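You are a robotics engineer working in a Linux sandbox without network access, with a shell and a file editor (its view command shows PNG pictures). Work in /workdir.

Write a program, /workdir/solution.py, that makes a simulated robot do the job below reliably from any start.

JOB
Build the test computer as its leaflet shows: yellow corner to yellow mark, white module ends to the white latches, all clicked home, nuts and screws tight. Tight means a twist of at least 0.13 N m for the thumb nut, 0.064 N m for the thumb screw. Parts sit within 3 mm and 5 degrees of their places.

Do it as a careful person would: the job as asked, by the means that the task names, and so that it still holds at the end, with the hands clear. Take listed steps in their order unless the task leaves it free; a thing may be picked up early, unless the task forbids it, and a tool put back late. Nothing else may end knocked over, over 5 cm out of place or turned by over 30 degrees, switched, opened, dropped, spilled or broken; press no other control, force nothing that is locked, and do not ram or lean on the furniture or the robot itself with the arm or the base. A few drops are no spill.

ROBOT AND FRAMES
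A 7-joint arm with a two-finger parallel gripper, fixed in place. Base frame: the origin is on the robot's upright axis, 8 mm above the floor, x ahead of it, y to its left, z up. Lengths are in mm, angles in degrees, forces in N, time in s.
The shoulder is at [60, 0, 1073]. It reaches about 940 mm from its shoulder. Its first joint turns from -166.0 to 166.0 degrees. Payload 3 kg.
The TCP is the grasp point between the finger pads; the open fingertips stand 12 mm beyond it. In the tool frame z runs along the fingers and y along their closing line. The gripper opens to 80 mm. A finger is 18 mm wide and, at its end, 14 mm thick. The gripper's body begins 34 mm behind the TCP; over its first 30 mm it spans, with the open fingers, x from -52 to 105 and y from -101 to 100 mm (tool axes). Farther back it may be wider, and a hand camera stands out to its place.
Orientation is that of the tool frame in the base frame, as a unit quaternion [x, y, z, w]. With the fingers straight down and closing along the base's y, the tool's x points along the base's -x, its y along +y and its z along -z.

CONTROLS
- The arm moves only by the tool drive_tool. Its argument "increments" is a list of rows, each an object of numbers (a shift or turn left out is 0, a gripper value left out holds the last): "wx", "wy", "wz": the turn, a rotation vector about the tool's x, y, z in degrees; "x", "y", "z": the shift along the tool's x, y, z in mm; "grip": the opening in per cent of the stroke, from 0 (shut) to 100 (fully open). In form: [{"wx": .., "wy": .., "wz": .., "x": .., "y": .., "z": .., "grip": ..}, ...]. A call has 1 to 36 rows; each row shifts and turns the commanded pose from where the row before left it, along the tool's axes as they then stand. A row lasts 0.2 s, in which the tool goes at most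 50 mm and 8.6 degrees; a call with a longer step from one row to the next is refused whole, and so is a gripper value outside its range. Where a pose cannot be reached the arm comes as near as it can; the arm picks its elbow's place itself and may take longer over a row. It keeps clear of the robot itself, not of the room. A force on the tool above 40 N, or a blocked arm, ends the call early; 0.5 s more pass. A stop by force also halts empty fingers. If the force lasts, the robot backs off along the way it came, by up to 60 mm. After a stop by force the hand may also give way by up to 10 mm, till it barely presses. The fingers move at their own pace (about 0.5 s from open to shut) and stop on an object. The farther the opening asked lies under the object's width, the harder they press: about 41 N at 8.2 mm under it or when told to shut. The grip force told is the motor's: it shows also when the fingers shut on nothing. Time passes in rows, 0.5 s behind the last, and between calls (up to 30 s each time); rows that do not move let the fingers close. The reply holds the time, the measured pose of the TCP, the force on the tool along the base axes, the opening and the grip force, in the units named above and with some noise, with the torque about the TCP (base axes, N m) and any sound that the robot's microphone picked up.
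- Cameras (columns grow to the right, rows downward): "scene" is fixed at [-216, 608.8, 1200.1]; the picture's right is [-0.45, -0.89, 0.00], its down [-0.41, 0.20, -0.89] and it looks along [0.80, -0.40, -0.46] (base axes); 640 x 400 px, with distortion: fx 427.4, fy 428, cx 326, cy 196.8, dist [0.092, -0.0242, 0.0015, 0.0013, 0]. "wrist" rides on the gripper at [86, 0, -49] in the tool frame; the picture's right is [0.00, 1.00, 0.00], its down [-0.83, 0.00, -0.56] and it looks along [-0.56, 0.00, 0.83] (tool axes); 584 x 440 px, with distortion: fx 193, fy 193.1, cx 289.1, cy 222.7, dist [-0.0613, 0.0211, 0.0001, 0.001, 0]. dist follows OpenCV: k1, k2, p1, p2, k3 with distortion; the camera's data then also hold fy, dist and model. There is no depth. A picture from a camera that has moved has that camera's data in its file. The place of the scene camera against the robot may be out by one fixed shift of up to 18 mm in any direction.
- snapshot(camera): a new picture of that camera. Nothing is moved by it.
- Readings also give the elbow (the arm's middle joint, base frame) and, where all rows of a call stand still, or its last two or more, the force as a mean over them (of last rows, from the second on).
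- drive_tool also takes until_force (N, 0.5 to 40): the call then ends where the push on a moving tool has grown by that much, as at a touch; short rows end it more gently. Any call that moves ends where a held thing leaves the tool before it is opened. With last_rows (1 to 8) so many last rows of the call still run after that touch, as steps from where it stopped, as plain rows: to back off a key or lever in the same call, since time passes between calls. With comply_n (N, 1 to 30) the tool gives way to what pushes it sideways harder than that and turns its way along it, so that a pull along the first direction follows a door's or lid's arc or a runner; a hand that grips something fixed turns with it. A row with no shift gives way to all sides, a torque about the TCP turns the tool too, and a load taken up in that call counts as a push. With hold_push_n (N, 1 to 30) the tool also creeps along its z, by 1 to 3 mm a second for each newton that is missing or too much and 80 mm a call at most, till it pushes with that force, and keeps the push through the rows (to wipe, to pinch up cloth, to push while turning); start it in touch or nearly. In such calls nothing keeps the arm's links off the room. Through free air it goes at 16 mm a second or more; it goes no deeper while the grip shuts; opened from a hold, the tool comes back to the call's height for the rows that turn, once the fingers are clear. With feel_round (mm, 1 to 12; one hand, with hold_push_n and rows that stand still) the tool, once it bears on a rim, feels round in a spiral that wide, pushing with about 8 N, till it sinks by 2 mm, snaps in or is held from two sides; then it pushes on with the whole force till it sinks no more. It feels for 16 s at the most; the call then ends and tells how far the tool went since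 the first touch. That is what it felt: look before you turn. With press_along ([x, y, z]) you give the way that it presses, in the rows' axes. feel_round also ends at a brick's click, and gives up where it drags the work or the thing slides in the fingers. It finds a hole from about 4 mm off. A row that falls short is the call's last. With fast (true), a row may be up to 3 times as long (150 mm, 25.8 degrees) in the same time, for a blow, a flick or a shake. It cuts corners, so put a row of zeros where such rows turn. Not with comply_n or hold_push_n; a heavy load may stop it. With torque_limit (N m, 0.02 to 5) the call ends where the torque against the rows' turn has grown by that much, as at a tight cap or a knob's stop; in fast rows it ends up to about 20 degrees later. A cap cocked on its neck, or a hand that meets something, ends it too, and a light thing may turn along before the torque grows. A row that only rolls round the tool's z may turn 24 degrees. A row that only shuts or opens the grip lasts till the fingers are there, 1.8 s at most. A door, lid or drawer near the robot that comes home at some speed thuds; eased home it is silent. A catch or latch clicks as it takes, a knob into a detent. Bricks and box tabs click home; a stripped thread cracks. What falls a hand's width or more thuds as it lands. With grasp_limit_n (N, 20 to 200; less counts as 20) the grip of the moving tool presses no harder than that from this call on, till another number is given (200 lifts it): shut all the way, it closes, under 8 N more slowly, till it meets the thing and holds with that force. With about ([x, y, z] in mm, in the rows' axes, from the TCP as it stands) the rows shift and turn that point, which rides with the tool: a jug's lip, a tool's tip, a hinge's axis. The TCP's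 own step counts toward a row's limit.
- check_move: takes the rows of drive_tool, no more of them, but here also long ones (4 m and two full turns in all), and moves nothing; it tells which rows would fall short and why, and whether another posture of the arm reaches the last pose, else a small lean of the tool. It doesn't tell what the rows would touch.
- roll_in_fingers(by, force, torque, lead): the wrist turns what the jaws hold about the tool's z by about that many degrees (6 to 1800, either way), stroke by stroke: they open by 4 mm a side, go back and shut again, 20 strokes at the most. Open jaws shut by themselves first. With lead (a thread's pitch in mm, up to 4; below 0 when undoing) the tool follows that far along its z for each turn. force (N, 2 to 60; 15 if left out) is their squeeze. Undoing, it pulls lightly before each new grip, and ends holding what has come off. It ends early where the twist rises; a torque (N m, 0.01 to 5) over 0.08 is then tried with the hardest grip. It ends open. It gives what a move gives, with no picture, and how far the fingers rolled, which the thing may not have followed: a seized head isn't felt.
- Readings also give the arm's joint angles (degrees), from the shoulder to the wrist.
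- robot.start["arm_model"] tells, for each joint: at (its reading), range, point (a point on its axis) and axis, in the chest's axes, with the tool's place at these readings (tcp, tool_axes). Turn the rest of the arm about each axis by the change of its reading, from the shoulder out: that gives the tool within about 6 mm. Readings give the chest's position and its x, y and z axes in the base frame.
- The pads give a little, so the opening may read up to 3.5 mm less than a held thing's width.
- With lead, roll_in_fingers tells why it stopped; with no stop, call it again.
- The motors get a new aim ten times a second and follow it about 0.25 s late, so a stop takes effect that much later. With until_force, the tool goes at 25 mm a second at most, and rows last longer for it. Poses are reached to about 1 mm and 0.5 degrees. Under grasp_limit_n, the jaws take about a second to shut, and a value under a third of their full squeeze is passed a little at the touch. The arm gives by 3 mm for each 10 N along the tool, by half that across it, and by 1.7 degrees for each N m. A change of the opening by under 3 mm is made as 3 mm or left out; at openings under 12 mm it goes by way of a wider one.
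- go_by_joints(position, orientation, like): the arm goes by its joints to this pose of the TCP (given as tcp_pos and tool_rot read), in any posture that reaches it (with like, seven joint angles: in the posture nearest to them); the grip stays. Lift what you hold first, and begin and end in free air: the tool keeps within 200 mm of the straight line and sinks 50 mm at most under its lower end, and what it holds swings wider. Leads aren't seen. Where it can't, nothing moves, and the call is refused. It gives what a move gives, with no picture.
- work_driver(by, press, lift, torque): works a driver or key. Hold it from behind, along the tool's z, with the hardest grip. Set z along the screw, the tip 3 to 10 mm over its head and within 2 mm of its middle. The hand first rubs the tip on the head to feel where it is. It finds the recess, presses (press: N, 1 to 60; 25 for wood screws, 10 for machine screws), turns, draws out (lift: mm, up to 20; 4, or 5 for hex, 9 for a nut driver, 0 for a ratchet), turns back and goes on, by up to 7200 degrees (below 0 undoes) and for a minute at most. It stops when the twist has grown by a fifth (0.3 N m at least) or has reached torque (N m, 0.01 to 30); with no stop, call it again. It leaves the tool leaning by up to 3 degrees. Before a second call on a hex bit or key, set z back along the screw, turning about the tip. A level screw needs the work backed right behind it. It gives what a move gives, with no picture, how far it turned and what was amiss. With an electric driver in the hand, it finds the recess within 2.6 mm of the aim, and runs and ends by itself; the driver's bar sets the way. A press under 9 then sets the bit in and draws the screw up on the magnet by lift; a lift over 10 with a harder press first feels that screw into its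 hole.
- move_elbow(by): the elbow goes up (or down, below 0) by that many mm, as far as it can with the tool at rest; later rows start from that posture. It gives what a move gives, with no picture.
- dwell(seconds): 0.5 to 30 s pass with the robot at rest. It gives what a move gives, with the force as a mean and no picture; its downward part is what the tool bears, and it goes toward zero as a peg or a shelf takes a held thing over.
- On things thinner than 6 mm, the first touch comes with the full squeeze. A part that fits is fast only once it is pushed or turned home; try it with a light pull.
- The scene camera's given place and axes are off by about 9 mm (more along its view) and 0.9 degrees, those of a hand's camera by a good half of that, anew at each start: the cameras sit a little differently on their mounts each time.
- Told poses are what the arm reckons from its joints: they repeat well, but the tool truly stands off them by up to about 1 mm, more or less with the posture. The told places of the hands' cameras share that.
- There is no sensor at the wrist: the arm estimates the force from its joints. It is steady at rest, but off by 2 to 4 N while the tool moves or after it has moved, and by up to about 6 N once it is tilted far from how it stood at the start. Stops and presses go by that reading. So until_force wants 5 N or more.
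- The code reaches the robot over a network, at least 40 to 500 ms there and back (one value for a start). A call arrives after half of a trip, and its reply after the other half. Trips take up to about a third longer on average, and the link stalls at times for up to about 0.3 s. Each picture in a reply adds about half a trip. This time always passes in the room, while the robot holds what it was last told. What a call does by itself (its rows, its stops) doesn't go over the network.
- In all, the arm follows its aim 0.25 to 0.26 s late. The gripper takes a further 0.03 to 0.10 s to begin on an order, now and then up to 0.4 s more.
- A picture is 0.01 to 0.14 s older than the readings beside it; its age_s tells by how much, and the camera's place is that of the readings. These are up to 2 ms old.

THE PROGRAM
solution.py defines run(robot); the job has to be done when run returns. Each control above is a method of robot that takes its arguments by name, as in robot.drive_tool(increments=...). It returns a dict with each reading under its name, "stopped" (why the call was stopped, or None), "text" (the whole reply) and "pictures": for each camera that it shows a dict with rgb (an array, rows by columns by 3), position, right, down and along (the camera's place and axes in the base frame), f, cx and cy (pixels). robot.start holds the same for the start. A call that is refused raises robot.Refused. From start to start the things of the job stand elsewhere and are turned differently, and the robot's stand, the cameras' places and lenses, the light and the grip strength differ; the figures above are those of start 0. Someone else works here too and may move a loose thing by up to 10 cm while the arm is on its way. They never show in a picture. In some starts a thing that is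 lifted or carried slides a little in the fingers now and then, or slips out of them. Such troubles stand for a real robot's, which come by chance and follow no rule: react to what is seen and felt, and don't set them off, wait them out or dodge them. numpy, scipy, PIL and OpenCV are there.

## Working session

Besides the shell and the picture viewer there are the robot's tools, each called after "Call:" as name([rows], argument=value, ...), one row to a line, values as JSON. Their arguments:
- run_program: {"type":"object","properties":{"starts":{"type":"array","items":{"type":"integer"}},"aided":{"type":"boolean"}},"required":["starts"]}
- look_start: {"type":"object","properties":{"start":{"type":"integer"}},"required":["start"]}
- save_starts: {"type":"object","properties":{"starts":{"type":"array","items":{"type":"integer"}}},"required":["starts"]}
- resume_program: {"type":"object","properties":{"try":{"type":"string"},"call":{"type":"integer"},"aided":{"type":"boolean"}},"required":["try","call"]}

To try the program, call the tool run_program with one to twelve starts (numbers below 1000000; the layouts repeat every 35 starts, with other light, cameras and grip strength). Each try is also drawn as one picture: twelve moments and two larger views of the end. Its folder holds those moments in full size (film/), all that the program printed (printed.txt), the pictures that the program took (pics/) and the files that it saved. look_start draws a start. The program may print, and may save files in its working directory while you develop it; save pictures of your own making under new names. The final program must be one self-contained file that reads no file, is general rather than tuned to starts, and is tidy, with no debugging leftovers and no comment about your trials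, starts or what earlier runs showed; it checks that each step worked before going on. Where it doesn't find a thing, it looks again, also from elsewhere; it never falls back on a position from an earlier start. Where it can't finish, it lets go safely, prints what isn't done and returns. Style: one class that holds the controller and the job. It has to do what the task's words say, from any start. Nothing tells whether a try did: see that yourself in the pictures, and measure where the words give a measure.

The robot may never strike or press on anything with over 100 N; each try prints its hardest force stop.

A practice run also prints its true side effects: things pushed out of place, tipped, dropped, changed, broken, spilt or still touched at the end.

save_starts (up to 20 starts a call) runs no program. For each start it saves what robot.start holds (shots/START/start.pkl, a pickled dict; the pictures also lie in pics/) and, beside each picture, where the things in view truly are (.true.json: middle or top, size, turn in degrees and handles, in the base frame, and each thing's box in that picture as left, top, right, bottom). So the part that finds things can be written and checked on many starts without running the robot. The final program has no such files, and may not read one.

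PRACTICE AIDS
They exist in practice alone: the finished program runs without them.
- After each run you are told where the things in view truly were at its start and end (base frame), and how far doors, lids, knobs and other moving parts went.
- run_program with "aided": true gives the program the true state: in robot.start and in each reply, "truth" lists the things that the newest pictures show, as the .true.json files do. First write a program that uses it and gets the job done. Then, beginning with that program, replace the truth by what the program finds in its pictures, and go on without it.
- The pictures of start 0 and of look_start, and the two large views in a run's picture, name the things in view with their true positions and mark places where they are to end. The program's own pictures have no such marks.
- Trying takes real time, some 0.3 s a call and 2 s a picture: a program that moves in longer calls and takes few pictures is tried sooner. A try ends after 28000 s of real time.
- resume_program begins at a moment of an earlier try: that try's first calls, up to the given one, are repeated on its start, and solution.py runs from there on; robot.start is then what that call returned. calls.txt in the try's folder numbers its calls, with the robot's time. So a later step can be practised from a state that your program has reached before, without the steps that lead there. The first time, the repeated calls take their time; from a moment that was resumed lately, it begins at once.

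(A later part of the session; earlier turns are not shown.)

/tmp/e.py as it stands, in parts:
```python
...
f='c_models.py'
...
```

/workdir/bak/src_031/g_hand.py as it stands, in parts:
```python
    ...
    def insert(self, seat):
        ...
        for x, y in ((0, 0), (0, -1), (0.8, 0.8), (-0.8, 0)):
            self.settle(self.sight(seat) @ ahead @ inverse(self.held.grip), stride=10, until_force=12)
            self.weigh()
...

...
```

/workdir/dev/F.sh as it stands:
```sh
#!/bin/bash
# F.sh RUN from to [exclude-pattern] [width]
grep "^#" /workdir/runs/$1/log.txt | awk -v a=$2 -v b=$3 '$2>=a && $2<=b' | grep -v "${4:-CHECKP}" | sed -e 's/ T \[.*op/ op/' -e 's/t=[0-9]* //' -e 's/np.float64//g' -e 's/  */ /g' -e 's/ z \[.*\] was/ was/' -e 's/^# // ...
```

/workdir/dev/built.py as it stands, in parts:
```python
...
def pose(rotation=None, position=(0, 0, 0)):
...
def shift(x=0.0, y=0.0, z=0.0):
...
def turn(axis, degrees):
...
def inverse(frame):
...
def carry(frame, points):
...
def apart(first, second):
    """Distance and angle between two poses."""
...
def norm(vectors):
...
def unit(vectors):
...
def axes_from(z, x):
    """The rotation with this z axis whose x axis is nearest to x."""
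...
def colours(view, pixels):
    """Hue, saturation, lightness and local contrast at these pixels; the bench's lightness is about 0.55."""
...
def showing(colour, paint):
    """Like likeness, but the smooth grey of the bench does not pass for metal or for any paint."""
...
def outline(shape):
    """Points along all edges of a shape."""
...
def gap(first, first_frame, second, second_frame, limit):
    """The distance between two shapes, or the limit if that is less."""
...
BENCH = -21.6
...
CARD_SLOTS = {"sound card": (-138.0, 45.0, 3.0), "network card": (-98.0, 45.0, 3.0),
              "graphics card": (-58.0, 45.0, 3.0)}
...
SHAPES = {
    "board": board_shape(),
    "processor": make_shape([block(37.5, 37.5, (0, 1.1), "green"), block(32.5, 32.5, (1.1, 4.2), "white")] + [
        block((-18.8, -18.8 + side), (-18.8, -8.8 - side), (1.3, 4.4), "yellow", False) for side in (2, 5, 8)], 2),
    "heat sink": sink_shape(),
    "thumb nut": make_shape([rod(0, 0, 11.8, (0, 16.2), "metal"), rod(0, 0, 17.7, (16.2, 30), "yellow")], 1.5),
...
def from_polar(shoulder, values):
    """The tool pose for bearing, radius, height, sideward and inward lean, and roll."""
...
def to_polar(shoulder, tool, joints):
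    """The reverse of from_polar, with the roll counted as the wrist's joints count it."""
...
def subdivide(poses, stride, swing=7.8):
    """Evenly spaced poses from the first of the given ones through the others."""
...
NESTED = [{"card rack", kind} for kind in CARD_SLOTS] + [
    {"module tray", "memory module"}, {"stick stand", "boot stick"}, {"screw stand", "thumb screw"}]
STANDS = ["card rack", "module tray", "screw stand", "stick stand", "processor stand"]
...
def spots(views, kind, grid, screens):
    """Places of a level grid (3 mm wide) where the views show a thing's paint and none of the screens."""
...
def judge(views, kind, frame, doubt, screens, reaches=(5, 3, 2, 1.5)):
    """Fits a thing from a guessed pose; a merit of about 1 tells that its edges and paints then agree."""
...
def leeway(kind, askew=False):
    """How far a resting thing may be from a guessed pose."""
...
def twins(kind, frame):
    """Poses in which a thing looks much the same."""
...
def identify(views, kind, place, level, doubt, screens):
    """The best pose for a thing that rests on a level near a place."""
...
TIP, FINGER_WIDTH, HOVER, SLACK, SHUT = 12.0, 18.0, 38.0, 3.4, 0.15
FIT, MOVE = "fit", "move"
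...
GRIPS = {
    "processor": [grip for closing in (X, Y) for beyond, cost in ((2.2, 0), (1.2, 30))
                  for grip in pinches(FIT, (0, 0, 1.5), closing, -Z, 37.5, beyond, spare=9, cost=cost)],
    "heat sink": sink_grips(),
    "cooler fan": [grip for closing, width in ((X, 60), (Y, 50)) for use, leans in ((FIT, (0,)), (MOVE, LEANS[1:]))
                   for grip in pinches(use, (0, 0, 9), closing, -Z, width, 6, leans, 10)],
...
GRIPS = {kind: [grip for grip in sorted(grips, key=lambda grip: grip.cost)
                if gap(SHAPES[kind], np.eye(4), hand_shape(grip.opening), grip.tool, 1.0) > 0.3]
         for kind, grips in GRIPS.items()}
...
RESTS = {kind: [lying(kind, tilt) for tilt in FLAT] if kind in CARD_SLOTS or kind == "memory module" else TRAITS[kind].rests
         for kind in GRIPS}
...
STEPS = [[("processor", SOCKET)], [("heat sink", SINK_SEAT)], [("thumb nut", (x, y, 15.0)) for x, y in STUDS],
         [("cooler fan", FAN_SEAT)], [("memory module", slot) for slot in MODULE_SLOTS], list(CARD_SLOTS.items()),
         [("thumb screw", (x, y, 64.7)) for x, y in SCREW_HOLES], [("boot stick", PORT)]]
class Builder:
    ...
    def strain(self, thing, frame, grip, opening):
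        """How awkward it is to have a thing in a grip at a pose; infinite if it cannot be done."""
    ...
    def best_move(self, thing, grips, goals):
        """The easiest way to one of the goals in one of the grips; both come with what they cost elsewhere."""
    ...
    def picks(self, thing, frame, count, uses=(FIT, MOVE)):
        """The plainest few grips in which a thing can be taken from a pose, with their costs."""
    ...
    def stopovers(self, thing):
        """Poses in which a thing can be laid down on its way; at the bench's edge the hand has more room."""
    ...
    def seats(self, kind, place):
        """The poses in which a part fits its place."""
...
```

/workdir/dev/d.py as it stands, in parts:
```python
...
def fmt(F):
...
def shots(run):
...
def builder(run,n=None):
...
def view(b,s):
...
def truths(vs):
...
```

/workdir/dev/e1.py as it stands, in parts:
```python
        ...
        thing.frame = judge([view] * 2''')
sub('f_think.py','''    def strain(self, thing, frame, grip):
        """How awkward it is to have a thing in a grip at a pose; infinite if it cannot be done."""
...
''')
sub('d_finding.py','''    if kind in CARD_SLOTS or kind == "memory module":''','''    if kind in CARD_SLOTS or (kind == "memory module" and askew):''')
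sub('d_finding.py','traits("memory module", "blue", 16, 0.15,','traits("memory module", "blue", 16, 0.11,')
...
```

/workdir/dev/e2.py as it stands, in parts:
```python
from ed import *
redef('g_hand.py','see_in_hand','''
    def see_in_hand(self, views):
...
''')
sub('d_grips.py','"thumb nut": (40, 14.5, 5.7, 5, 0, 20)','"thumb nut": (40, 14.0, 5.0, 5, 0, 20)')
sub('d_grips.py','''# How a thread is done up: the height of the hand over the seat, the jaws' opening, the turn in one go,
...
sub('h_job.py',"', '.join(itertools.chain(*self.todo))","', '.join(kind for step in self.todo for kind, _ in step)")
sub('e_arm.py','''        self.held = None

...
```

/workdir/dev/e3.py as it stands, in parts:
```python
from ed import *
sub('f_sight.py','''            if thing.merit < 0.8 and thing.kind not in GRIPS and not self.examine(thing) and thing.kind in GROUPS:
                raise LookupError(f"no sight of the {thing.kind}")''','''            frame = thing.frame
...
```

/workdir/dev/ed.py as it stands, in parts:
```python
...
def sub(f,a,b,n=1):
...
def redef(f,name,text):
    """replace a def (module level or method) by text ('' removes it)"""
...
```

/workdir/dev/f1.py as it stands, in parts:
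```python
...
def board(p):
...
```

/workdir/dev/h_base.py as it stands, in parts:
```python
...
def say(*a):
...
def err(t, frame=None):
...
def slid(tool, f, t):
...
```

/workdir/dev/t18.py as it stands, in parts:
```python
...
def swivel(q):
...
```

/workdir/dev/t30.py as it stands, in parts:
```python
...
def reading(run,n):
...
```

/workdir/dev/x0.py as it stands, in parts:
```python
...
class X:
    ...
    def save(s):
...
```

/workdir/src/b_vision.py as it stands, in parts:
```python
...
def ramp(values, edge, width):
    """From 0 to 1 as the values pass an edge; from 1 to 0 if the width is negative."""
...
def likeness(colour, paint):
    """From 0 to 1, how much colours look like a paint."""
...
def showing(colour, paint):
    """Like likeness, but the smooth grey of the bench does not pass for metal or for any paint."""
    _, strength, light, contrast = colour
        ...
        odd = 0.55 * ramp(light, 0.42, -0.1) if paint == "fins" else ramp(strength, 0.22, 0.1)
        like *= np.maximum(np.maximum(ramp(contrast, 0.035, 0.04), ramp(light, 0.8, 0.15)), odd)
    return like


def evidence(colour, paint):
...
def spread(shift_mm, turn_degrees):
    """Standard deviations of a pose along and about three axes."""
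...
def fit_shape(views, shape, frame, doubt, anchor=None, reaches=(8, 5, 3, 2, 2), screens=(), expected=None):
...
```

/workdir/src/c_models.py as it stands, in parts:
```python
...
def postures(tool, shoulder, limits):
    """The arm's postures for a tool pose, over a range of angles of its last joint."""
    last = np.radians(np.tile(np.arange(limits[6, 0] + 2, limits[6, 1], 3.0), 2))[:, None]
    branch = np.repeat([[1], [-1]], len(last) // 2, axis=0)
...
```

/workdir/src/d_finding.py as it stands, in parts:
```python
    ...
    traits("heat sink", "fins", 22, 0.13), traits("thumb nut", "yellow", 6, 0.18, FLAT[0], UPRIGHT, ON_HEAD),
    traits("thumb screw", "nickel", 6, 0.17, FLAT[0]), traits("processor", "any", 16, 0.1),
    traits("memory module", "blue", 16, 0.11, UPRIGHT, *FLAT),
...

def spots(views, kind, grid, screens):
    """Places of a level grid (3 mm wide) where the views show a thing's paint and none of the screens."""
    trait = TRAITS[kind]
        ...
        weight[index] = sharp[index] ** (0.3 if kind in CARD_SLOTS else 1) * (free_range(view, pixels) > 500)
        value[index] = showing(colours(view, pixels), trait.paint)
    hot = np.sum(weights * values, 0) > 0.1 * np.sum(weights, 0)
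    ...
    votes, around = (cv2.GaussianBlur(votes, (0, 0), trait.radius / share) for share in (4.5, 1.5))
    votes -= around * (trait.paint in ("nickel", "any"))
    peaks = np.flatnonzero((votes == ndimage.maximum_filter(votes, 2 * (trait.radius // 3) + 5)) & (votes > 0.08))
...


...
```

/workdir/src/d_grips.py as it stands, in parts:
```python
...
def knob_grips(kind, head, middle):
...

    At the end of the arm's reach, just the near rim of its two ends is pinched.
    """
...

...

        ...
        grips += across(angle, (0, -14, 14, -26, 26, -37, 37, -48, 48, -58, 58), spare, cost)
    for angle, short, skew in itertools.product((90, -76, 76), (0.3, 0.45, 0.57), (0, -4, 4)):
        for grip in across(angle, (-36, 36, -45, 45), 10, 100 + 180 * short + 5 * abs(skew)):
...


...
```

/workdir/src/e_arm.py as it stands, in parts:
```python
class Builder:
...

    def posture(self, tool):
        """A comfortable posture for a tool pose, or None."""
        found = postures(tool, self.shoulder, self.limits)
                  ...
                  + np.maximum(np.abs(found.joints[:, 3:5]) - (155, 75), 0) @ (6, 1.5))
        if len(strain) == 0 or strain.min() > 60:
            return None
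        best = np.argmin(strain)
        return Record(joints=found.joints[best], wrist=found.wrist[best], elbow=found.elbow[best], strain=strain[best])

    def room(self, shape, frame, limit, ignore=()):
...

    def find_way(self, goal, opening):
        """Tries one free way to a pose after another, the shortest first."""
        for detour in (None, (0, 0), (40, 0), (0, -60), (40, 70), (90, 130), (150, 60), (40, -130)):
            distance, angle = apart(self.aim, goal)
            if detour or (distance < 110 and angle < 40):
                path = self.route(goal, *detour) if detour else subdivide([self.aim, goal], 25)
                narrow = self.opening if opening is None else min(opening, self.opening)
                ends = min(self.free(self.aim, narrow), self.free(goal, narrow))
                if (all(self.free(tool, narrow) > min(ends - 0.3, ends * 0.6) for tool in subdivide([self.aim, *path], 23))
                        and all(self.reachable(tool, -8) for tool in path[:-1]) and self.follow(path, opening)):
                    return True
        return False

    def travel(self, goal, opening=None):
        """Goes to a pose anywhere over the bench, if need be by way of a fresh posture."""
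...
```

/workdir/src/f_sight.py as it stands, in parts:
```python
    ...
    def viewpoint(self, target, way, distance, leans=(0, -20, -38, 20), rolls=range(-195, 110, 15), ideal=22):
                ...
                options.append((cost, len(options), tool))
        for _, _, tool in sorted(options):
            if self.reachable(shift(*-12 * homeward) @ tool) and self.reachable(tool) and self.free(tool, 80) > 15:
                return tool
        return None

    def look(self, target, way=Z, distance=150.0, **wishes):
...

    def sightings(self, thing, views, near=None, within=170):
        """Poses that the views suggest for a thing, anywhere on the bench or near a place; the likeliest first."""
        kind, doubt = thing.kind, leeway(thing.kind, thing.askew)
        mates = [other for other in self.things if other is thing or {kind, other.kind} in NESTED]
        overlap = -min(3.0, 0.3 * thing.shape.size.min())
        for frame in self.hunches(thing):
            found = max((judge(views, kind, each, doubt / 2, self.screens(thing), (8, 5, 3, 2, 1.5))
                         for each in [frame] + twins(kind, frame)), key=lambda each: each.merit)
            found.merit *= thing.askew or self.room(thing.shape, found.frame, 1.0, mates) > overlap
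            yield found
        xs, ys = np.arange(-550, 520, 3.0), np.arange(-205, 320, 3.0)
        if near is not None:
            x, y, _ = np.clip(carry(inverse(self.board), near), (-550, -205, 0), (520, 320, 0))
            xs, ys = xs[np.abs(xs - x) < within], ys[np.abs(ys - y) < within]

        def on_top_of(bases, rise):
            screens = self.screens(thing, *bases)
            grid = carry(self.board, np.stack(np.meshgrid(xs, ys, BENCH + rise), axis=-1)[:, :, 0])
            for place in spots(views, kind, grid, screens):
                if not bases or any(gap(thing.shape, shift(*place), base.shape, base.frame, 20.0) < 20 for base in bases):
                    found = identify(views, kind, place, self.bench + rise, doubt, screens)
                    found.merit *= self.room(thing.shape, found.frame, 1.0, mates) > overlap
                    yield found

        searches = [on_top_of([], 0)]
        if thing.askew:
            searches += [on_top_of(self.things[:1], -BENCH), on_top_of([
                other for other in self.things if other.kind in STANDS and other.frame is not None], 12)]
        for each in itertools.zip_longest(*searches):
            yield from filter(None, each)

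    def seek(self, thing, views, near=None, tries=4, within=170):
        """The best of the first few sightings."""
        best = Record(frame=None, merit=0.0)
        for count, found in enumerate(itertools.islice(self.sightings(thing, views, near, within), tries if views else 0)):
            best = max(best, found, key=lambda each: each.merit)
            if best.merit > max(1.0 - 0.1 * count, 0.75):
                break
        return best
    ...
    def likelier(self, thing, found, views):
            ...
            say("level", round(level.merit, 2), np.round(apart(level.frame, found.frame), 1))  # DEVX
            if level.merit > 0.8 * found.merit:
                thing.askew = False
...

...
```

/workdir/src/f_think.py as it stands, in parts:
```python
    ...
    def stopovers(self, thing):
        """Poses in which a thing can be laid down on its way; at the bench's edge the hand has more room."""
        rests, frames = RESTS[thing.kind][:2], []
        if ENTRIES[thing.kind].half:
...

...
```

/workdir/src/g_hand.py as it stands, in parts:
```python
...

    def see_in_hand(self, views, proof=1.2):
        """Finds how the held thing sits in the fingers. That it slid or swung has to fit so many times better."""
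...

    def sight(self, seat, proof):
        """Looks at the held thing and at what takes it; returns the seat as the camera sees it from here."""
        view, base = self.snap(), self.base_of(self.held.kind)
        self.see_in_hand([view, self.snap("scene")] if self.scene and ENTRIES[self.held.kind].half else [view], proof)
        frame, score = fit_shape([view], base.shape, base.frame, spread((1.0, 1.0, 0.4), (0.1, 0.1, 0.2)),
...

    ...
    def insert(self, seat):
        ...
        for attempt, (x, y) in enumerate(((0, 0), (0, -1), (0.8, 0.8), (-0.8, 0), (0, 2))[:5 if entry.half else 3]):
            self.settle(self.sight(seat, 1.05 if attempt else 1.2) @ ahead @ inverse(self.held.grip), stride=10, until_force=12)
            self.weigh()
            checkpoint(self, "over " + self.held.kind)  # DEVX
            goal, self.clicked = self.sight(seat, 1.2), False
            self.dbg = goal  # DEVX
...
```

```bash
cd /workdir/dev; export OMP_NUM_THREADS=1 OPENBLAS_NUM_THREADS=1; cat > e4.py <<'E'
from ed import *
sub('e_arm.py','''    def posture(self, tool):
        """A comfortable posture for a tool pose, or None."""''','''    def posture(self, tool, bearable=60):
        """A comfortable posture for a tool pose, or None."""''')
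sub('e_arm.py','strain.min() > 60:','strain.min() > bearable:')
redef('e_arm.py','reachable','''
    def reachable(self, tool, daring=0.0):
        """Whether the arm can take a tool pose with its wrist and elbow clear of the room."""
        found = self.posture(tool, 60 + 2 * daring)
        if found is None:
            return False
        joints = np.array([found.wrist, found.elbow, (found.wrist + found.elbow) / 2])
        return self.off_bench(joints) > 90 - daring and all(
            self.room(SHAPES["joint"], shift(*joint), 1.0) > -daring for joint in joints)
''')
redef('e_arm.py','route','''
    def route(self, goal, backs, lift, bulge):
        """A way to a pose that leads back along the tool, up, round the shoulder with a bulge, down and in."""
        start, end = self.aim @ shift(z=-backs[0]), goal @ shift(z=-backs[1])
        first = to_polar(self.shoulder, start, self.reading["joint angles"])
        last = to_polar(self.shoulder, end, self.posture(goal).joints)
        shares = np.linspace(0, 1, 41)[:, None]
        values = first + shares * (last - first) + np.minimum(1, 3 * np.sin(np.pi * shares)) * bulge
        cruise = [self.cruising(from_polar(self.shoulder, each), lift) for each in values]
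        path, kept = subdivide([self.aim, start, *cruise, end, goal], 7, 1.3), [self.aim]
        for tool, following in zip(path, path[1:]):
            if max(np.divide(apart(kept[-1], following), (44, 7.7))) > 1:
                kept.append(tool)
        return kept[1:] + [goal]

    def ways(self, goal):
        """Ways to a pose, ever more roundabout."""
        distance, angle = apart(self.aim, goal)
        if distance < 110 and angle < 40:
            yield subdivide([self.aim, goal], 25)
        chance = np.random.default_rng(len(self.setbacks))
        for scale in np.minimum(1, np.sqrt(np.arange(90) / 20)):
            yield self.route(goal, np.maximum(chance.uniform(-60, 120, 2), 0) * scale, chance.uniform(0, 100) * scale,
                             chance.normal(size=6) * (10, 70, 0, 18, 18, 20) * scale)
''')
redef('e_arm.py','find_way','''
    def find_way(self, goal, opening):
        """Tries one free way to a pose after another, with less and less room to spare."""
        for count, path in enumerate(self.ways(goal)):
            narrow = self.opening if opening is None else min(opening, self.opening)
            ends = min(self.free(self.aim, narrow), self.free(goal, narrow))
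            needed = min(ends - 0.3, ends * (0.6 - count / 200))
            if (all(self.reachable(tool, 8 + count / 6) for tool in path[:-1])
                    and all(self.free(tool, narrow) > needed for tool in subdivide([self.aim, *path], 23))):
                if count > 3: say("WAY", count)  # DEVX
                if self.follow(path, opening):
                    return True
        return False
''')
sub('f_sight.py','''        for _, _, tool in sorted(options):
            if self.reachable(shift(*-12 * homeward) @ tool) and self.reachable(tool) and self.free(tool, 80) > 15:
                return tool
        return None
''','''        least, best = np.inf, None
        for cost, _, tool in sorted(options):
            found = cost < least and self.posture(tool)
            cost += 5 * max(found.strain - 15, 0) if found else np.inf
            if cost < least and all(map(self.reachable, (tool, shift(*-12 * homeward) @ tool))) and self.free(tool, 80) > 15:
                least, best = cost, tool
        return best
''')
redef('g_hand.py','see_in_hand','''
    def see_in_hand(self, views, pressed=False):
        """Finds how the held thing sits in the fingers. It may have slid; a card, or what was pressed, may have swung."""
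        thing, tool, ray = self.held, views[0].tool, unit(self.mount[:3, 3])
        expected = tool @ thing.taken
        frame, score = fit_shape(views, thing.shape, expected, spread(0.6, (0.3, 0.8, 0.1)), anchor=tool, reaches=(4, 2.5, 1.5))
        down = min((unit(way * (1, 0, 1) + 0.1 * Z) for way in (thing.down, -tool[2, :3])), key=lambda way: abs(way @ ray))
        slides = (0, 3, 6, -3) if abs(down @ ray) < 0.85 else (0,)
        swings = (0, -6, 6) if pressed or thing.kind in CARD_SLOTS else (0,)
        anchor = tool @ pose(axes_from(down, np.cross(Y, down)))
        loose = spread((0.6, 0.6, len(slides)), (0.3, max(*swings, 0.8), 0.1))
        guesses = [anchor @ shift(z=slide) @ turn(Y, swing) @ inverse(anchor) @ expected for slide in slides for swing in swings]
        other, better = max((fit_shape(views, thing.shape, guess, loose, anchor, (5, 3, 2, 1.5), expected=expected)
                             for guess in guesses), key=lambda fit: fit[1])
        moved = better > (1.05 if pressed else 1.15) * (score + 0.02) and len(slides) > 1
        say("in hand", thing.kind, self.opening, moved, [(float(round(s, 2)), slid(tool, f, thing)) for f, s in ((frame, score), (other, better))], err(thing, other if moved else frame), "was", err(thing, tool @ thing.grip)[:22])  # DEVX
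        thing.grip = inverse(tool) @ (other if moved else frame)
        thing.taken = thing.grip if moved else thing.taken
''')
sub('g_hand.py','def sight(self, seat, proof):','def sight(self, seat, pressed=False):')
sub('g_hand.py','else [view], proof)','else [view], pressed)')
sub('g_hand.py','self.sight(seat, 1.05 if attempt else 1.2)','self.sight(seat, attempt > 0)')
sub('g_hand.py','self.sight(seat, 1.2)','self.sight(seat)')
sub('b_vision.py','''ramp(light, 0.8, 0.15)), odd)
''','''ramp(light, 0.8, 0.15)), odd)
    if paint == "any":
        like *= 1 - np.maximum(likeness(colour, "teal"), likeness(colour, "black"))
''')
sub('b_vision.py','but the smooth grey of the bench does not pass for metal or for any paint."""','but the smooth grey of the bench does not pass for metal, nor bench or board for any paint."""')
sub('d_finding.py','traits("thumb screw", "nickel", 6, 0.17, FLAT[0])','traits("thumb screw", "nickel", 6, 0.17, FLAT[0], ON_HEAD)')
sub('f_think.py','rests, frames = RESTS[thing.kind][:2], []','rests, frames = [rest for rest in RESTS[thing.kind] if rest[2, 2] > -0.9], []')
E
python3 e4.py; cd ..; python3 dev/build.py h_base h_full; cd dev; cat > t43.py <<'E'
from d import *
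def diag(b,goal,opening):
    b.follow=lambda p,o:True; w=b.ways; n=[0]
    def ways(g):
        for p in w(g): n[0]+=1; yield p
    b.ways=ways; t0=time.time(); print(b.find_way(goal,opening),n,round(time.time()-t0,1))
def case(run,n,kind):
    b=builder(run,n); t=[t for t in b.things if t.kind==kind and not t.fitted][0]
    b.setbacks=[]; m=b.plan(t,b.seats(kind,t.place)); return b,t,m
if __name__=='__main__':
    for run,n,kind in (('035_start105',860,'network card'),('035_start105',969,'network card'),('035_start52',959,'graphics card'),('035_start52',1421,'thumb screw')):
        b,t,m=case(run,n,kind); diag(b,t.frame@m.grip.tool@shift(z=-HOVER),m.grip.opening)
    b=builder('035_start58',211); diag(b,b.home(),80)
    from cv import closeups
    for r,n,kind in (('035_start49',86,'processor'),('035_start49',95,'processor'),('035_start45',1177,'thumb screw'),('035_start45',1207,'thumb screw'),('035_start45',1042,'thumb screw')):
        b=builder(r,n); vs=[view(b,s) for s in shots(r) if n-8<s['n']<=n]; t=min([t for t in b.things if t.kind==kind and not t.fitted and t.frame is not None],key=lambda t:norm(t.frame[:3,3]-vs[0].eye[:3,3]))
        t0=time.time(); f=b.seek(t,vs,carry(t.frame,t.shape.middle),within=120); print(r,n,round(f.merit,2),fmt(inverse(b.board)@f.frame),round(time.time()-t0))
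        t.frame=b.likelier(t,f,vs); t.place=dict(sum(STEPS,[]))[kind]; m=b.plan(t,b.seats(kind,t.place)); print('  ',m and (m.cost,m.grip.use,fmt(m.grip.tool)))
E
python3 t43.py
```

```text
2254 lines
False [90] 4.9
False [90] 4.6
False [90] 5.0
True [2] 0.1
True [1] 0.1
035_start49 86 0.14 [179.  -37.1   4.7] ypr [ 61.3  -0.1 -32.6] 1
   NoneTraceback (most recent call last):
  File "/workdir/dev/t43.py", line 17, in <module>
    t0=time.time(); f=b.seek(t,vs,carry(t.frame,t.shape.middle),within=120); print(r,n,round(f.merit,2),fmt(inverse(b.board)@f.frame),round(time.time()-t0))
                                                                                                            ~~~~~~~~~~~~~~~~^~~~~~~~
ValueError: matmul: Input operand 1 does not have enough dimensions (has 0, gufunc core with signature (n?,k),(k,m?)->(n?,m?) requires 1)
```

```bash
cd /workdir/dev; export OMP_NUM_THREADS=1 OPENBLAS_NUM_THREADS=1; cat > t49.py <<'E'
from t43 import *
b,t,m=case('035_start105',860,'network card'); g=t.frame@m.grip.tool@shift(z=-HOVER)
for z in range(0,200,25):
    p=b.posture(shift(z=z)@g); J=[p.wrist,p.elbow,(p.wrist+p.elbow)/2]
    print(z,np.round(p.wrist),np.round(p.elbow),round(b.off_bench(np.array(J))),[(o.kind,k,round(gap(SHAPES['joint'],shift(*j),o.shape,o.frame,30))) for k,j in enumerate(J) for o in b.things if o.frame is not None and gap(SHAPES['joint'],shift(*j),o.shape,o.frame,30)<30])
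r,n,kind='035_start49',86,'processor'
b=builder(r,n); vs=[view(b,s) for s in shots(r) if n-8<s['n']<=n]; t=[t for t in b.things if t.kind==kind][0]
T=[x for x in truths(vs) if x['name']==kind][0]; print(T, carry(inverse(b.board),T['centre']), fmt(inverse(b.board)@t.frame))
for n in (86,95):
  vs=[view(b,s) for s in shots(r) if n-8<s['n']<=n]
  grid = carry(b.board, np.stack(np.meshgrid(np.arange(-100,200,3.),np.arange(-150,150,3.), 0), axis=-1)[:, :, 0])
  print(np.round(carry(inverse(b.board),spots(vs,kind,grid,b.screens(t,b.things[0])))[:8,:2]).tolist())
  f=identify(vs,kind,np.array(T['centre']),b.bench-BENCH,leeway(kind,True),b.screens(t,b.things[0])); print(f.merit,fmt(inverse(b.board)@f.frame),b.room(t.shape,f.frame,1.0,[t]))
E
python3 t49.py
```

```text
0 [-189.  428.  832.] [ -87.  272. 1178.] 251 [('pedestal', 1, 10)]
25 [-188.  424.  856.] [-130.  235. 1195.] 253 [('pedestal', 1, -47), ('pedestal', 2, 18)]
50 [-188.  424.  881.] [-101.  244. 1219.] 253 [('pedestal', 1, -17), ('pedestal', 2, 26)]
75 [-186.  420.  904.] [-129.  213. 1233.] 255 [('pedestal', 1, -41), ('pedestal', 2, 6)]
100 [-186.  420.  929.] [ -90.  225. 1256.] 255 [('pedestal', 1, -13), ('pedestal', 2, 16)]
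125 [-185.  416.  952.] [-113.  196. 1269.] 257 [('pedestal', 1, -42), ('pedestal', 2, -3)]
150 [-185.  416.  977.] [ -59.  214. 1289.] 257 [('pedestal', 1, 15), ('pedestal', 2, 18)]
175 [-184.  412. 1000.] [ -80.  185. 1303.] 258 [('pedestal', 1, -10), ('pedestal', 2, -2)]
{'name': 'processor', 'centre': [527.0, 118.0, 760.0], 'size': [38.0, 38.0, 4.0], 'yaw': -71.0, 'tilt': 12, 'foot_top_z': [754.0, 766.0]} [ 89.63 -37.32   5.51] [ 64.4  -7.6 -16.6] ypr [-1.4  0.  -0. ]
[[53.0, -6.0], [-61.0, 18.0], [68.0, 147.0], [-58.0, 72.0], [197.0, -3.0], [179.0, -63.0], [197.0, 54.0]]
1.9796986278983515 [ 88.8 -36.3   3.9] ypr [-14.3  13.6   1. ] -0.790937852730047
[[53.0, -6.0], [197.0, -81.0], [119.0, -117.0], [197.0, -6.0], [-58.0, 72.0], [-58.0, 21.0], [68.0, 147.0], [-16.0, -96.0]]
1.5351330164194121 [ 88.9 -36.3   3.8] ypr [-14.4  13.7   0.3] -0.7692994142635174
```

```bash
cd /workdir; ls runs/035_start62 | grep -v "^cp_"; ls runs/035_start62/film; grep "was blocked" runs/030_start21/log.txt | grep -v "^#" | cut -c1-420; python3 -c "
from PIL import Image; import glob
f=sorted(glob.glob('runs/035_start62/film/*'))
im=Image.open(f[6]); print(im.size); im.resize((im.width*900//im.width,im.height*900//im.width)).save('v/a.png')"
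```

```text
calls.txt
film
film.png
log.txt
pics
printed.txt
shots.pkl
solution.py
00_0s.png
01_95s.png
02_194s.png
03_386s.png
04_755s.png
05_1046s.png
06_1287s.png
07_1490s.png
08_1777s.png
09_1878s.png
10_2308s.png
11_2735s.png
1112 [1963] drive_tool {'increments': '21 rows grip 17.0'} -> {'stopped': "stopped in row 16: the arm was blocked (arm near the robot's body); the commanded pose is now the measured one", 't': 2029.1, 'tcp_pos': [-81.4, 510.6, 912.6], 'force': [1.3, -2.0, 2.7], 'ft_torque': [-0.31, 0.08, 0.3], 'opening': 14.0, 'grip_force': 0.0, 'joint angles': [107.9, 36.9, 22.9, 116.5, -84.3, 108.1, 67.5], 'stops so far': 1, 'stopp
1176 [2024] drive_tool {'increments': '21 rows grip 17.0'} -> {'stopped': "stopped in row 16: the arm was blocked (arm near the robot's body); the commanded pose is now the measured one", 't': 2120.9, 'tcp_pos': [-76.2, 512.6, 929.2], 'force': [1.5, -1.8, 1.2], 'ft_torque': [-0.26, -0.03, 0.2], 'opening': 13.9, 'grip_force': 0.0, 'joint angles': [107.7, 33.8, 22.4, 118.1, -84.0, 106.5, 65.8], 'stops so far': 2, 'stop
(640, 400)
```

View /workdir/v/a.png

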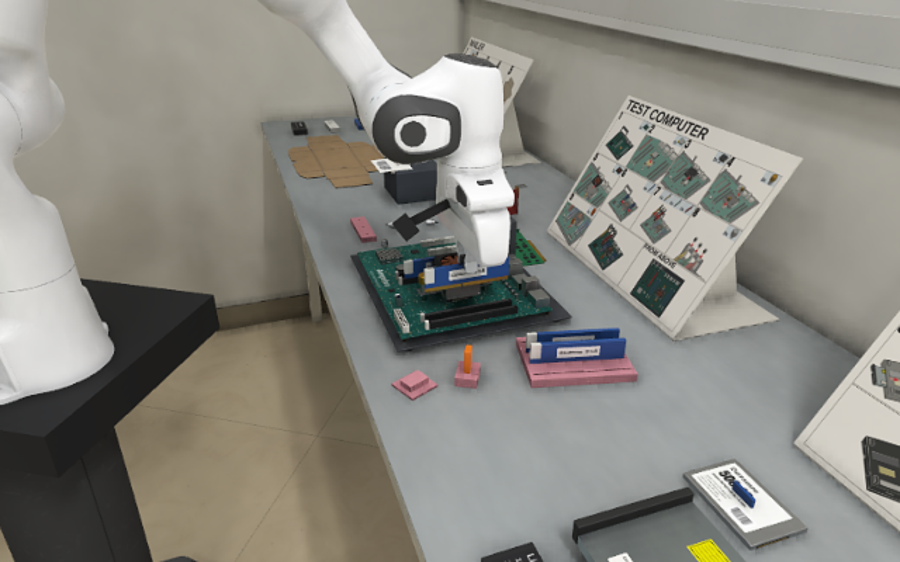

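```bash
cd /workdir/dev; export OMP_NUM_THREADS=1 OPENBLAS_NUM_THREADS=1; cat > e4.py <<'E'
from ed import *
sub('c_models.py','limits[6, 1], 3.0), 2))','limits[6, 1], 1.0), 2))')
sub('d_finding.py','''def spots(views, kind, grid, screens):
    """Places of a level grid (3 mm wide) where the views show a thing's paint and none of the screens."""''','''def spots(views, kind, paint, grid, screens):
    """Places of a level grid (3 mm wide) where the views show a paint of a thing and none of the screens."""''')
sub('d_finding.py','value[index] = showing(colours(view, pixels), trait.paint)','value[index] = showing(colours(view, pixels), paint)')
sub('d_finding.py','around * (trait.paint in ("nickel", "any"))','around * (paint in ("nickel", "any"))')
sub('f_sight.py','''            for place in spots(views, kind, grid, screens):
''','''            for place in spots(views, kind, "white" if bases and kind == "processor" else TRAITS[kind].paint, grid, screens):
''')
E
python3 e4.py; cd ..; python3 dev/build.py h_base h_full; cd dev; sed -i 's/diag(b,t.frame@m.grip.tool@shift(z=-HOVER),m.grip.opening)/print(m.grip.use,end=" "); diag(b,t.frame@m.grip.tool@shift(z=-HOVER),m.grip.opening)/' t43.py; python3 t43.py; python3 -c "
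from d import *
b=builder('035_start65',0); h=b.home(); t=time.time()
for _ in range(300): b.posture(h)
print((time.time()-t)/.3); t=time.time()
for _ in range(300): b.reachable(h)
print((time.time()-t)/.3)"
```

```text
2254 lines
fit True [1] 0.1
fit False [90] 5.1
fit True [1] 0.1
fit True [2] 0.2
True [1] 0.1
035_start49 86 1.97 [ 88.8 -36.3   3.9] ypr [-14.4  13.7   0.8] 1
   (np.float64(204.9431221343943), 'fit', '[ 0.   0.  12.3] ypr [180.   0. 180.]')
035_start49 95 0.06 [183.5 -37.9  -9.1] ypr [90.7 -1.3 -6. ] 1
   (np.float64(189.4068538481705), 'fit', '[ 0.   0.  12.3] ypr [-90.   0. 180.]')
035_start45 1177 1.17 [-230.4  -22.2    2.2] ypr [  91.2    0.6 -180. ] 1
   None
035_start45 1207 1.06 [-297.4  186.3   -0.6] ypr [-178.1   11.3  178.4] 1
   None
035_start45 1042 1.07 [-237.3  181.5   -9.6] ypr [-87.1  15.5 162. ] 1
   None
0.7552790641784668
2.309831778208415
```

```bash
cd /workdir/dev; export OMP_NUM_THREADS=1 OPENBLAS_NUM_THREADS=1; cat > e4.py <<'E'
from ed import *
sub('d_grips.py','''    for angle, short, skew in itertools.product((90''','''    for grip in across(0, (-35, -45, -55), 14, 40):
        grip.tool[2, 3] = length - 1 - np.abs(grip.tool[2, :3]) @ (FINGER_WIDTH / 2, 0, TIP)
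        grips.append(grip)
    for angle, short, skew in itertools.product((90''')
sub('d_grips.py','''    At the end of the arm's reach, just the near rim of its two ends is pinched.''','''    One that stands on its head is taken higher up. Far out, just the near rim of its two ends is pinched.''')
redef('f_sight.py','sightings','''
    def sightings(self, thing, views, near=None, within=170):
        """Poses that the views suggest for a thing, anywhere on the bench or near a place; the likeliest first."""
        kind, manners = thing.kind, {False, thing.askew}
        mates = [other for other in self.things if other is thing or {kind, other.kind} in NESTED]
        overlap = -min(3.0, 0.3 * thing.shape.size.min())

        def rated(found, askew, wedged=False):
            room = 0.0 if wedged else self.room(thing.shape, found.frame, 1.0, mates)
            room = min(room, 2 + carry(found.frame, outline(thing.shape))[:, 2].min() - self.bench + 5 * (kind in CARD_SLOTS))
            found.merit *= (room > overlap) * (0.85 if askew else 1)
            return found

        for frame in self.hunches(thing):
            guesses = [(each, thing.askew) for each in [frame] + twins(kind, frame)]
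            guesses += [(settled(kind, frame, self.bench), False)] if thing.askew else []
            yield max((rated(judge(views, kind, each, leeway(kind, askew) / 2, self.screens(thing), (8, 5, 3, 2, 1.5)), askew, askew)
                       for each, askew in guesses), key=lambda each: each.merit)
        xs, ys = np.arange(-550, 520, 3.0), np.arange(-205, 320, 3.0)
        if near is not None:
            x, y, _ = np.clip(carry(inverse(self.board), near), (-550, -205, 0), (520, 320, 0))
            xs, ys = xs[np.abs(xs - x) < within], ys[np.abs(ys - y) < within]

        def on_top_of(bases, rise, manners):
            screens = self.screens(thing, *bases)
            grid = carry(self.board, np.stack(np.meshgrid(xs, ys, BENCH + rise), axis=-1)[:, :, 0])
            for place in spots(views, kind, "white" if bases and kind == "processor" else TRAITS[kind].paint, grid, screens):
                if not bases or any(gap(thing.shape, shift(*place), base.shape, base.frame, 20.0) < 20 for base in bases):
                    yield max((rated(identify(views, kind, place, self.bench + rise, leeway(kind, askew), screens), askew)
                               for askew in manners), key=lambda each: each.merit)

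        searches = [on_top_of([], 0, manners)]
        if thing.askew:
            stands = [other for other in self.things if other.kind in STANDS and other.frame is not None]
            searches += [on_top_of(self.things[:1], -BENCH, manners), on_top_of(stands, 12, [True])]
        for each in itertools.zip_longest(*searches):
            yield from filter(None, each)
''')
sub('f_sight.py','if level.merit > 0.8 * found.merit:','if level.merit > (0.9 if thing.askew else 0.8) * found.merit:')
E
python3 e4.py; cd ..; python3 dev/build.py h_base h_full; cd dev; python3 t43.py | tail -10; sed -i 's/860/969/; /^r,n,kind/,$d' t49.py; python3 t49.py
```

```text
2263 lines
035_start49 86 1.68 [ 88.8 -36.3   3.9] ypr [-14.4  13.7   0.8] 2
   (np.float64(204.9431221343943), 'fit', '[ 0.   0.  12.3] ypr [180.   0. 180.]')
035_start49 95 0.11 [180.4 -39.9  -1. ] ypr [-53.9  -0.   -0. ] 1
   None
035_start45 1177 1.16 [-230.4  -22.3    2.6] ypr [ -68.1   -0.  -180. ] 2
   None
035_start45 1207 1.03 [-291.9  185.6    2.3] ypr [ -9.1  -0.  180. ] 1
   None
035_start45 1042 0.9 [-227.5  183.5  -15.7] ypr [-53.3  90.  130.3] 2
   (np.float64(67.82129524326243), 'fit', '[-9.1  0.  21.6] ypr [180.  41. 180.]')
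0 [-112.  338.  835.] [ -80.  257. 1218.] 256 [('pedestal', 0, 19), ('pedestal', 1, 8), ('pedestal', 2, 22)]
25 [-111.  336.  860.] [-152.  196. 1225.] 257 [('pedestal', 1, -33), ('pedestal', 2, -25)]
50 [-109.  333.  885.] [-159.  175. 1241.] 258 [('pedestal', 1, -49), ('pedestal', 2, -34)]
75 [-107.  330.  910.] [-156.  159. 1260.] 258 [('pedestal', 1, -62), ('pedestal', 2, -40)]
100 [-106.  328.  934.] [ -13.  222. 1301.] 259 []
125 [-104.  325.  959.] [ -35.  190. 1321.] 260 [('pedestal', 2, 17)]
150 [-102.  321.  983.] [  -4.  182. 1337.] 261 []
175 [-100.  317. 1007.] [  11.  164. 1351.] 263 []
```

```bash
cd /workdir/dev; export OMP_NUM_THREADS=1 OPENBLAS_NUM_THREADS=1; cat > e4.py <<'E'
from ed import *
sub('e_arm.py','''        return Record(joints=found.joints[best], wrist=found.wrist[best], elbow=found.elbow[best], strain=strain[best])
''','''        upright = turn(unit(found.wrist[best] - self.shoulder), -np.clip(found.swivel[best], -15, 15))
        return Record(joints=found.joints[best], wrist=found.wrist[best], strain=strain[best],
                      elbow=self.shoulder + carry(upright, found.elbow[best] - self.shoulder))
''')
E
python3 e4.py; cd ..; python3 dev/build.py h_base h_full; cd dev; python3 t49.py; cat t15.py; cat > t50.py <<'E'
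from d import *
b=builder('035_start45',1198); t=[t for t in b.things if t.kind=='thumb screw' and not t.fitted][0]
t.frame=b.board@shift(-230.4,-22.3,3.4)@turn(Z,-68)@turn(X,180)
for g in GRIPS[t.kind]:
    tool=t.frame@g.tool
    if b.lowest(tool,g.opening)>b.bench-1.5: print(fmt(g.tool),g.cost,round(g.width),round(b.lowest(tool,g.opening)-b.bench,1),b.strain(t,t.frame,g,g.opening))
E
python3 t50.py
```

```text
2265 lines
0 [-112.  338.  835.] [ -73.  261. 1218.] 256 [('pedestal', 0, 19), ('pedestal', 1, 16), ('pedestal', 2, 26)]
25 [-111.  336.  860.] [ -92.  236. 1240.] 257 [('pedestal', 1, -12), ('pedestal', 2, 10)]
50 [-109.  333.  885.] [ -99.  216. 1260.] 258 [('pedestal', 1, -22), ('pedestal', 2, 0)]
75 [-107.  330.  910.] [ -95.  200. 1280.] 258 [('pedestal', 1, -24), ('pedestal', 2, -5)]
100 [-106.  328.  934.] [ -45.  207. 1303.] 259 [('pedestal', 1, 27), ('pedestal', 2, 17)]
125 [-104.  325.  959.] [ -36.  190. 1321.] 260 [('pedestal', 2, 17)]
150 [-102.  321.  983.] [ -26.  171. 1338.] 261 [('pedestal', 2, 18)]
175 [-100.  317. 1007.] [ -16.  151. 1352.] 263 [('pedestal', 2, 21)]
from d import *
from multiprocessing import Pool
import collections
FULL={int(r.split('start')[1])%35:r.split('/')[-1] for r in sorted(glob.glob('/workdir/runs/0[3-9]*_start*')) if r.split('/')[-1][:3] not in('031','032','033') and glob.glob(r+'/cp_*')}
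OLD={int(r.split('start')[1]):r for r in SURVEYS}
def load(k):
    if k in FULL:
        b=builder(FULL[k],0); b.held=None; b.setbacks=[]
        for t in b.things:
            t.mishaps=0
            if t.kind=='processor': t.fitted=True; t.frame=b.board@shift(*SOCKET)
        if not any(t.kind=='pedestal' for t in b.things): b.add('pedestal',shift(*b.shoulder))
        return b
    r=OLD[k]; b=builder(r,0); b.things=[]; b.held=None
    for k,f in pickle.load(open('stock/%s.pkl'%r,'rb')): b.add(k,f)
    b.things[0].fitted=True; b.add('pedestal',shift(*b.shoulder)); b.unpack(); return b
def why(b,t):
    c=collections.Counter()
    for g in GRIPS[t.kind]:
        tool=t.frame@g.tool; h=hand_shape(g.opening)
        if b.off_bench(carry(tool,outline(h)))<-1.7: continue
        o=[x.kind[:9] for x in b.things if x is not t and x.frame is not None and min(gap(h,tool@shift(z=-k),x.shape,x.frame,5) for k in (0,15,38))<0.4]
        c[o[0] if o else 'posture' if not all(b.posture(e) for e in (tool,tool@shift(z=-38),shift(z=60)@tool)) else 'joint' if b.strain(t,t.frame,g,g.opening)==np.inf else 'ok']+=1
    p=carry(t.frame,t.shape.middle)
    return '%s%s r%d %s'%(t.kind,np.round(carry(inverse(b.board),p)).astype(int),norm((p-b.shoulder)[:2]),dict(c))
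def job(k):
    b=load(k); out=str(k); t00=time.time(); b.opening=80
    for step in [list(s) for s in STEPS]:
        for n in range(12):
            places=dict(reversed(step)); T=[t for t in b.things if t.kind in places and not t.fitted and t.frame is not None]
            if not T: break
            T=sorted(T,key=lambda t:b.burden(t,T,step))
            s=not b.picks(T[0],T[0].frame,1) and b.plan_shove(T[0])
            m=not s and next((m for m in (b.plan(t,b.seats(t.kind,places[t.kind])) for t in T) if m),None)
            s=s or not m and next((s for s in map(b.plan_shove,T) if s),None)
            if s: s.thing.frame=shift(*s.push*(1-4/norm(s.push)))@s.thing.frame; out+=' SHOVE(%s %s op%d c%d)'%(s.thing.kind.split()[-1],np.round(s.push@b.board[:3,:2]).astype(int),s.opening,s.cost); continue
            if not m: out+=' FAIL:'+','.join(why(b,t) for t in T); break
            t=m.thing; room=min(b.room(hand_shape(m.grip.opening),t.frame@m.grip.tool@shift(z=-z),9.,[t]+[x for x in T if 'module' in x.kind]) for z in (0,15,38)); t.frame=m.goal
            if room<3: out+=' (%s room %.1f)'%(t.kind[:9],room)
            if m.final: t.fitted=True; step.remove((t.kind,places[t.kind]))
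            if 'card' in t.kind or m.cost>(200 if m.final else 330) or (not m.final and 'thumb' not in t.kind): out+=' %s%s%d'%(t.kind.split()[-1 if 'thumb' in t.kind else 0][:3],'=' if m.final else '>',m.cost)
            if not m.final and 'card' in t.kind: out+='[y%d @%d,%d]'%(m.grip.tool[1,3],*(inverse(b.board)@m.goal)[:2,3])
        for t in T: t.frame=b.board@shift(*places[t.kind]); t.fitted=True
    print(out,'%.0fs'%(time.time()-t00),flush=True)
if __name__=='__main__': Pool(2).map(job,[int(a) for a in sys.argv[1:]] or sorted({*FULL,*OLD}),1)
def upto(k,kind):
    b=load(k); b.opening=80
    for step in STEPS:
        if kind in dict(step): return b
        for kk,pl in step:
            t=next((t for t in b.things if t.kind==kk and not t.fitted),None)
            if t: t.frame=b.board@shift(*pl); t.fitted=True
[-9.3  0.   9.2] ypr [ 0. 45.  0.] 40 14 1.0 inf
[-8.7  0.   9. ] ypr [ 0. 35.  0.] 40 14 1.0 174.08108780868375
```

```bash
cd /workdir/dev; export OMP_NUM_THREADS=1 OPENBLAS_NUM_THREADS=1; cat > t50.py <<'E'
from d import *
b=builder('035_start45',1198); t=[t for t in b.things if t.kind=='thumb screw' and not t.fitted][0]
print([(fmt(g.tool)) for g in GRIPS[t.kind] if g.cost==40],len(GRIPS[t.kind]))
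for p in ((-230.4,-22.3),(-292,186)):
  for yaw in range(0,360,60):
    t.frame=b.board@shift(*p,3.4)@turn(Z,yaw)@turn(X,180); m=b.plan(t,b.seats(t.kind,t.place))
    print(yaw,[round(c) for c,_ in b.picks(t,t.frame,9)],m and round(m.cost),end=' | ')
E
python3 t50.py
```

```text
['[-9.4  0.   9.7] ypr [ 0. 55.  0.]', '[-9.4  0.   9.7] ypr [180. -55.   0.]', '[-9.3  0.   9.2] ypr [ 0. 45.  0.]', '[-9.3  0.   9.2] ypr [180. -45.   0.]', '[-8.7  0.   9. ] ypr [ 0. 35.  0.]', '[-8.7  0.   9. ] ypr [180. -35.   0.]'] 678
0 [87] None | 60 [84] None | 120 [] None | 180 [] None | 240 [] None | 300 [195] None | 0 [91, 63] None | 60 [] None | 120 [] None | 180 [] None | 240 [116] None | 300 [] None | 
```

```bash
cd /workdir/dev; export OMP_NUM_THREADS=1 OPENBLAS_NUM_THREADS=1; cat > t50.py <<'E'
from d import *
b=builder('035_start45',1198); t=[t for t in b.things if t.kind=='thumb screw' and not t.fitted][0]
print(t.place,b.opening,len(b.setbacks))
goals=[(0.0,s@shift(z=4.9)) for s in b.seats(t.kind,t.place)]
for op in (b.opening,80):
  b.opening=op
  print([round(min(b.best_move(t,[(0.0,g)],goals).cost,999)) for g in GRIPS[t.kind] if g.use==FIT])
t.frame=b.board@shift(-230.4,-22.3,3.4)@turn(X,180); P=b.picks(t,t.frame,9); S=b.stopovers(t); print(len(S),P[0][1].use,fmt(P[0][1].tool))
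print(sorted(round(min(b.strain(t,f,P[0][1],17),999)) for f in S)[:10]); print(np.round(RESTS[t.kind][0],2))
E
python3 t50.py
```

```text
(-58.0, 135.0, 64.7) 30.7 1
[17, 17, 15, 18, 23, 15, 15, 15, 15, 15, 18, 18, 38, 38, 43, 43]
[17, 17, 15, 18, 23, 15, 15, 15, 15, 15, 18, 18, 38, 38, 43, 43]
144 move [-8.7  0.   9. ] ypr [ 0. 35.  0.]
[999, 999, 999, 999, 999, 999, 999, 999, 999, 999]
[[  0.    0.    1.  -12.5]
 [  0.    1.    0.    0. ]
 [ -1.    0.    0.    6.9]
 [  0.    0.    0.    1. ]]
```

```bash
cd /workdir; dev/F.sh 035_start60 1150 1170 "CHECKP\|base" 120; grep -v "^#" runs/035_start60/log.txt | sed -n '1166,1169p' | sed 's/.*rows grip None.} -> //; s/.joint.*//' | cut -c1-330
```

```text
1150 in hand boot stick 8.3 False [(0.34, '0.0 0.0 -0.0d'), (0.4, '0.0 -0.3 -1.2d')] ERR [-0.7 0.9 0.3] yaw -40.0 tilt 0
1153 in hand boot stick 8.3 False [(0.3, '0.1 0.1 0.1d'), (0.35, '0.0 0.3 3.2d')] ERR [-0.6 0.9 -0.6] yaw -36.0 tilt 0 w
1156 in hand boot stick 8.3 True [(0.32, '-0.0 -0.0 -0.0d'), (0.42, '-0.0 -0.2 4.9d')] ERR [-1.3 1.3 -0.1] yaw -36.0 til
1158 touch [ 0.5 -0.1 10.3] ypr [ 0.1 -0.2 -0.1] F [-1.71, -0.12, 10.05] op 8.3 {}
1160 touch [-1.3 0.3 10.3] ypr [ 0.1 -0.2 -0.1] F [0.07, 1.38, 7.33] op 8.3 {}
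1162 touch [-1.2 -0.7 10.2] ypr [ 0.1 -0.2 -0.1] F [0.83, 0.35, 8.06] op 8.3 {}
1164 touch [ 0.2 -0.8 10.5] ypr [ 0.1 -0.2 -0.1] F [0.05, -0.61, 11.77] op 8.3 {}
1166 touch [-2.5 -0.9 10. ] ypr [ 0.1 -0.2 -0.1] F [0.99, 2.18, 9.32] op 8.3 {}
1168 touch [-1.7 -0.2 10.2] ypr [ 0.1 -0.2 -0.1] F [-0.4, 0.74, 6.99] op 8.3 {}
1169 MISHAP stopped in row 10: the force on the tool passed its limit at 40 N (the readings are from after the stop); th
{'t': 2751.8, 'tcp_pos': [340.8, 335.2, 820.8], 'force': [1.1, 2.2, 9.3], 'mean force': [0.99, 2.18, 9.32], 'ft_torque': [-0.16, 0.12, 0.18], 'opening': 8.3, 'grip_force': 26.8, 
{'t': 2754.5, 'tcp_pos': [341.8, 335.2, 821.1], 'force': [0.8, 1.9, 1.8], 'mean force': [0.85, 1.93, 2.12], 'ft_torque': [-0.24, 0.13, 0.14], 'opening': 8.3, 'grip_force': 27.2, 
{'t': 2756.1, 'tcp_pos': [341.8, 335.3, 821.0], 'force': [-0.4, 0.6, 7.0], 'mean force': [-0.4, 0.74, 6.99], 'ft_torque': [-0.24, 0.13, 0.14], 'opening': 8.3, 'grip_force': 27.4, 
{'stopped': 'stopped in row 10: the force on the tool passed its limit at 40 N (the readings are from after the stop); the commanded pose is now the measured one', 't': 2758.7, 'tcp_pos': [341.6, 333.3, 822.1], 'force': [1.2, 1.9, 0.6], 'ft_torque': [-0.14, 0.14, 0.06], 'opening': 8.3, 'grip_force': 27.5, 
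```

```bash
cd /workdir; for r in runs/03[045]_*; do awk '/PLAN/{s=($0~/boot stick fit/)} s&&/^# .* (touch|peg|press) /{gsub(/[\[\],]/," "); printf "%s:%s/%.0f ", substr($4,1,1), $7, $15; k=1} END{if(k)print ""}' $r/log.txt | cut -c1-130; done
```

```text
p:0.2/-2 p:7.6/8 p:6.6/12 p:2.7/11 p:1.9/14 
t:8.1/6 p:6.8/11 p:5.3/12 p:1.9/9 p:1.5/18 p:1.5/23 p:1.5/29 
t:8./5 p:6.8/10 p:5./8 p:1.9/9 p:1.8/15 p:1.8/19 p:1.8/24 
t:8./3 p:6.5/6 p:5.3/12 p:1.8/8 p:1./13 p:0.9/20 p:0.8/25 
t:7.9/5 p:6.6/11 p:5.3/12 p:1.7/10 p:1.4/16 p:1.4/21 p:1.4/26 
t:8.3/6 p:6.8/11 p:5.6/13 p:2.1/10 p:2.1/19 p:2.1/24 
t:6./6 p:5.9/12 p:5.8/16 p:5.7/20 p:5.5/24 p:5.3/29 p:4.9/30 t:4./8 p:4./14 p:3.9/20 p:3.8/24 p:3.5/27 p:3./29 p:2.6/30 p:1.8/30 p
t:10.3/10 t:10.3/7 t:10.2/8 t:10.5/12 t:10./9 t:10.2/7 t:10.3/6 t:8.1/5 p:6.2/8 p:3.5/10 p:2.1/14 p:2.1/20 p:2.1/24 
t:7.9/5 p:6.4/9 p:5.1/8 p:2./8 p:1.2/12 p:1.2/16 p:1.2/24 
t:3.6/8 p:3.5/16 p:3.4/21 p:2.8/26 p:2.5/31 p:2./36 t:2.5/7 p:2.4/14 p:2.3/23 p:2./26 p:1.6/29 p:0.9/31 p:0.3/30 p:-0.8/31 p:-2.4/
```

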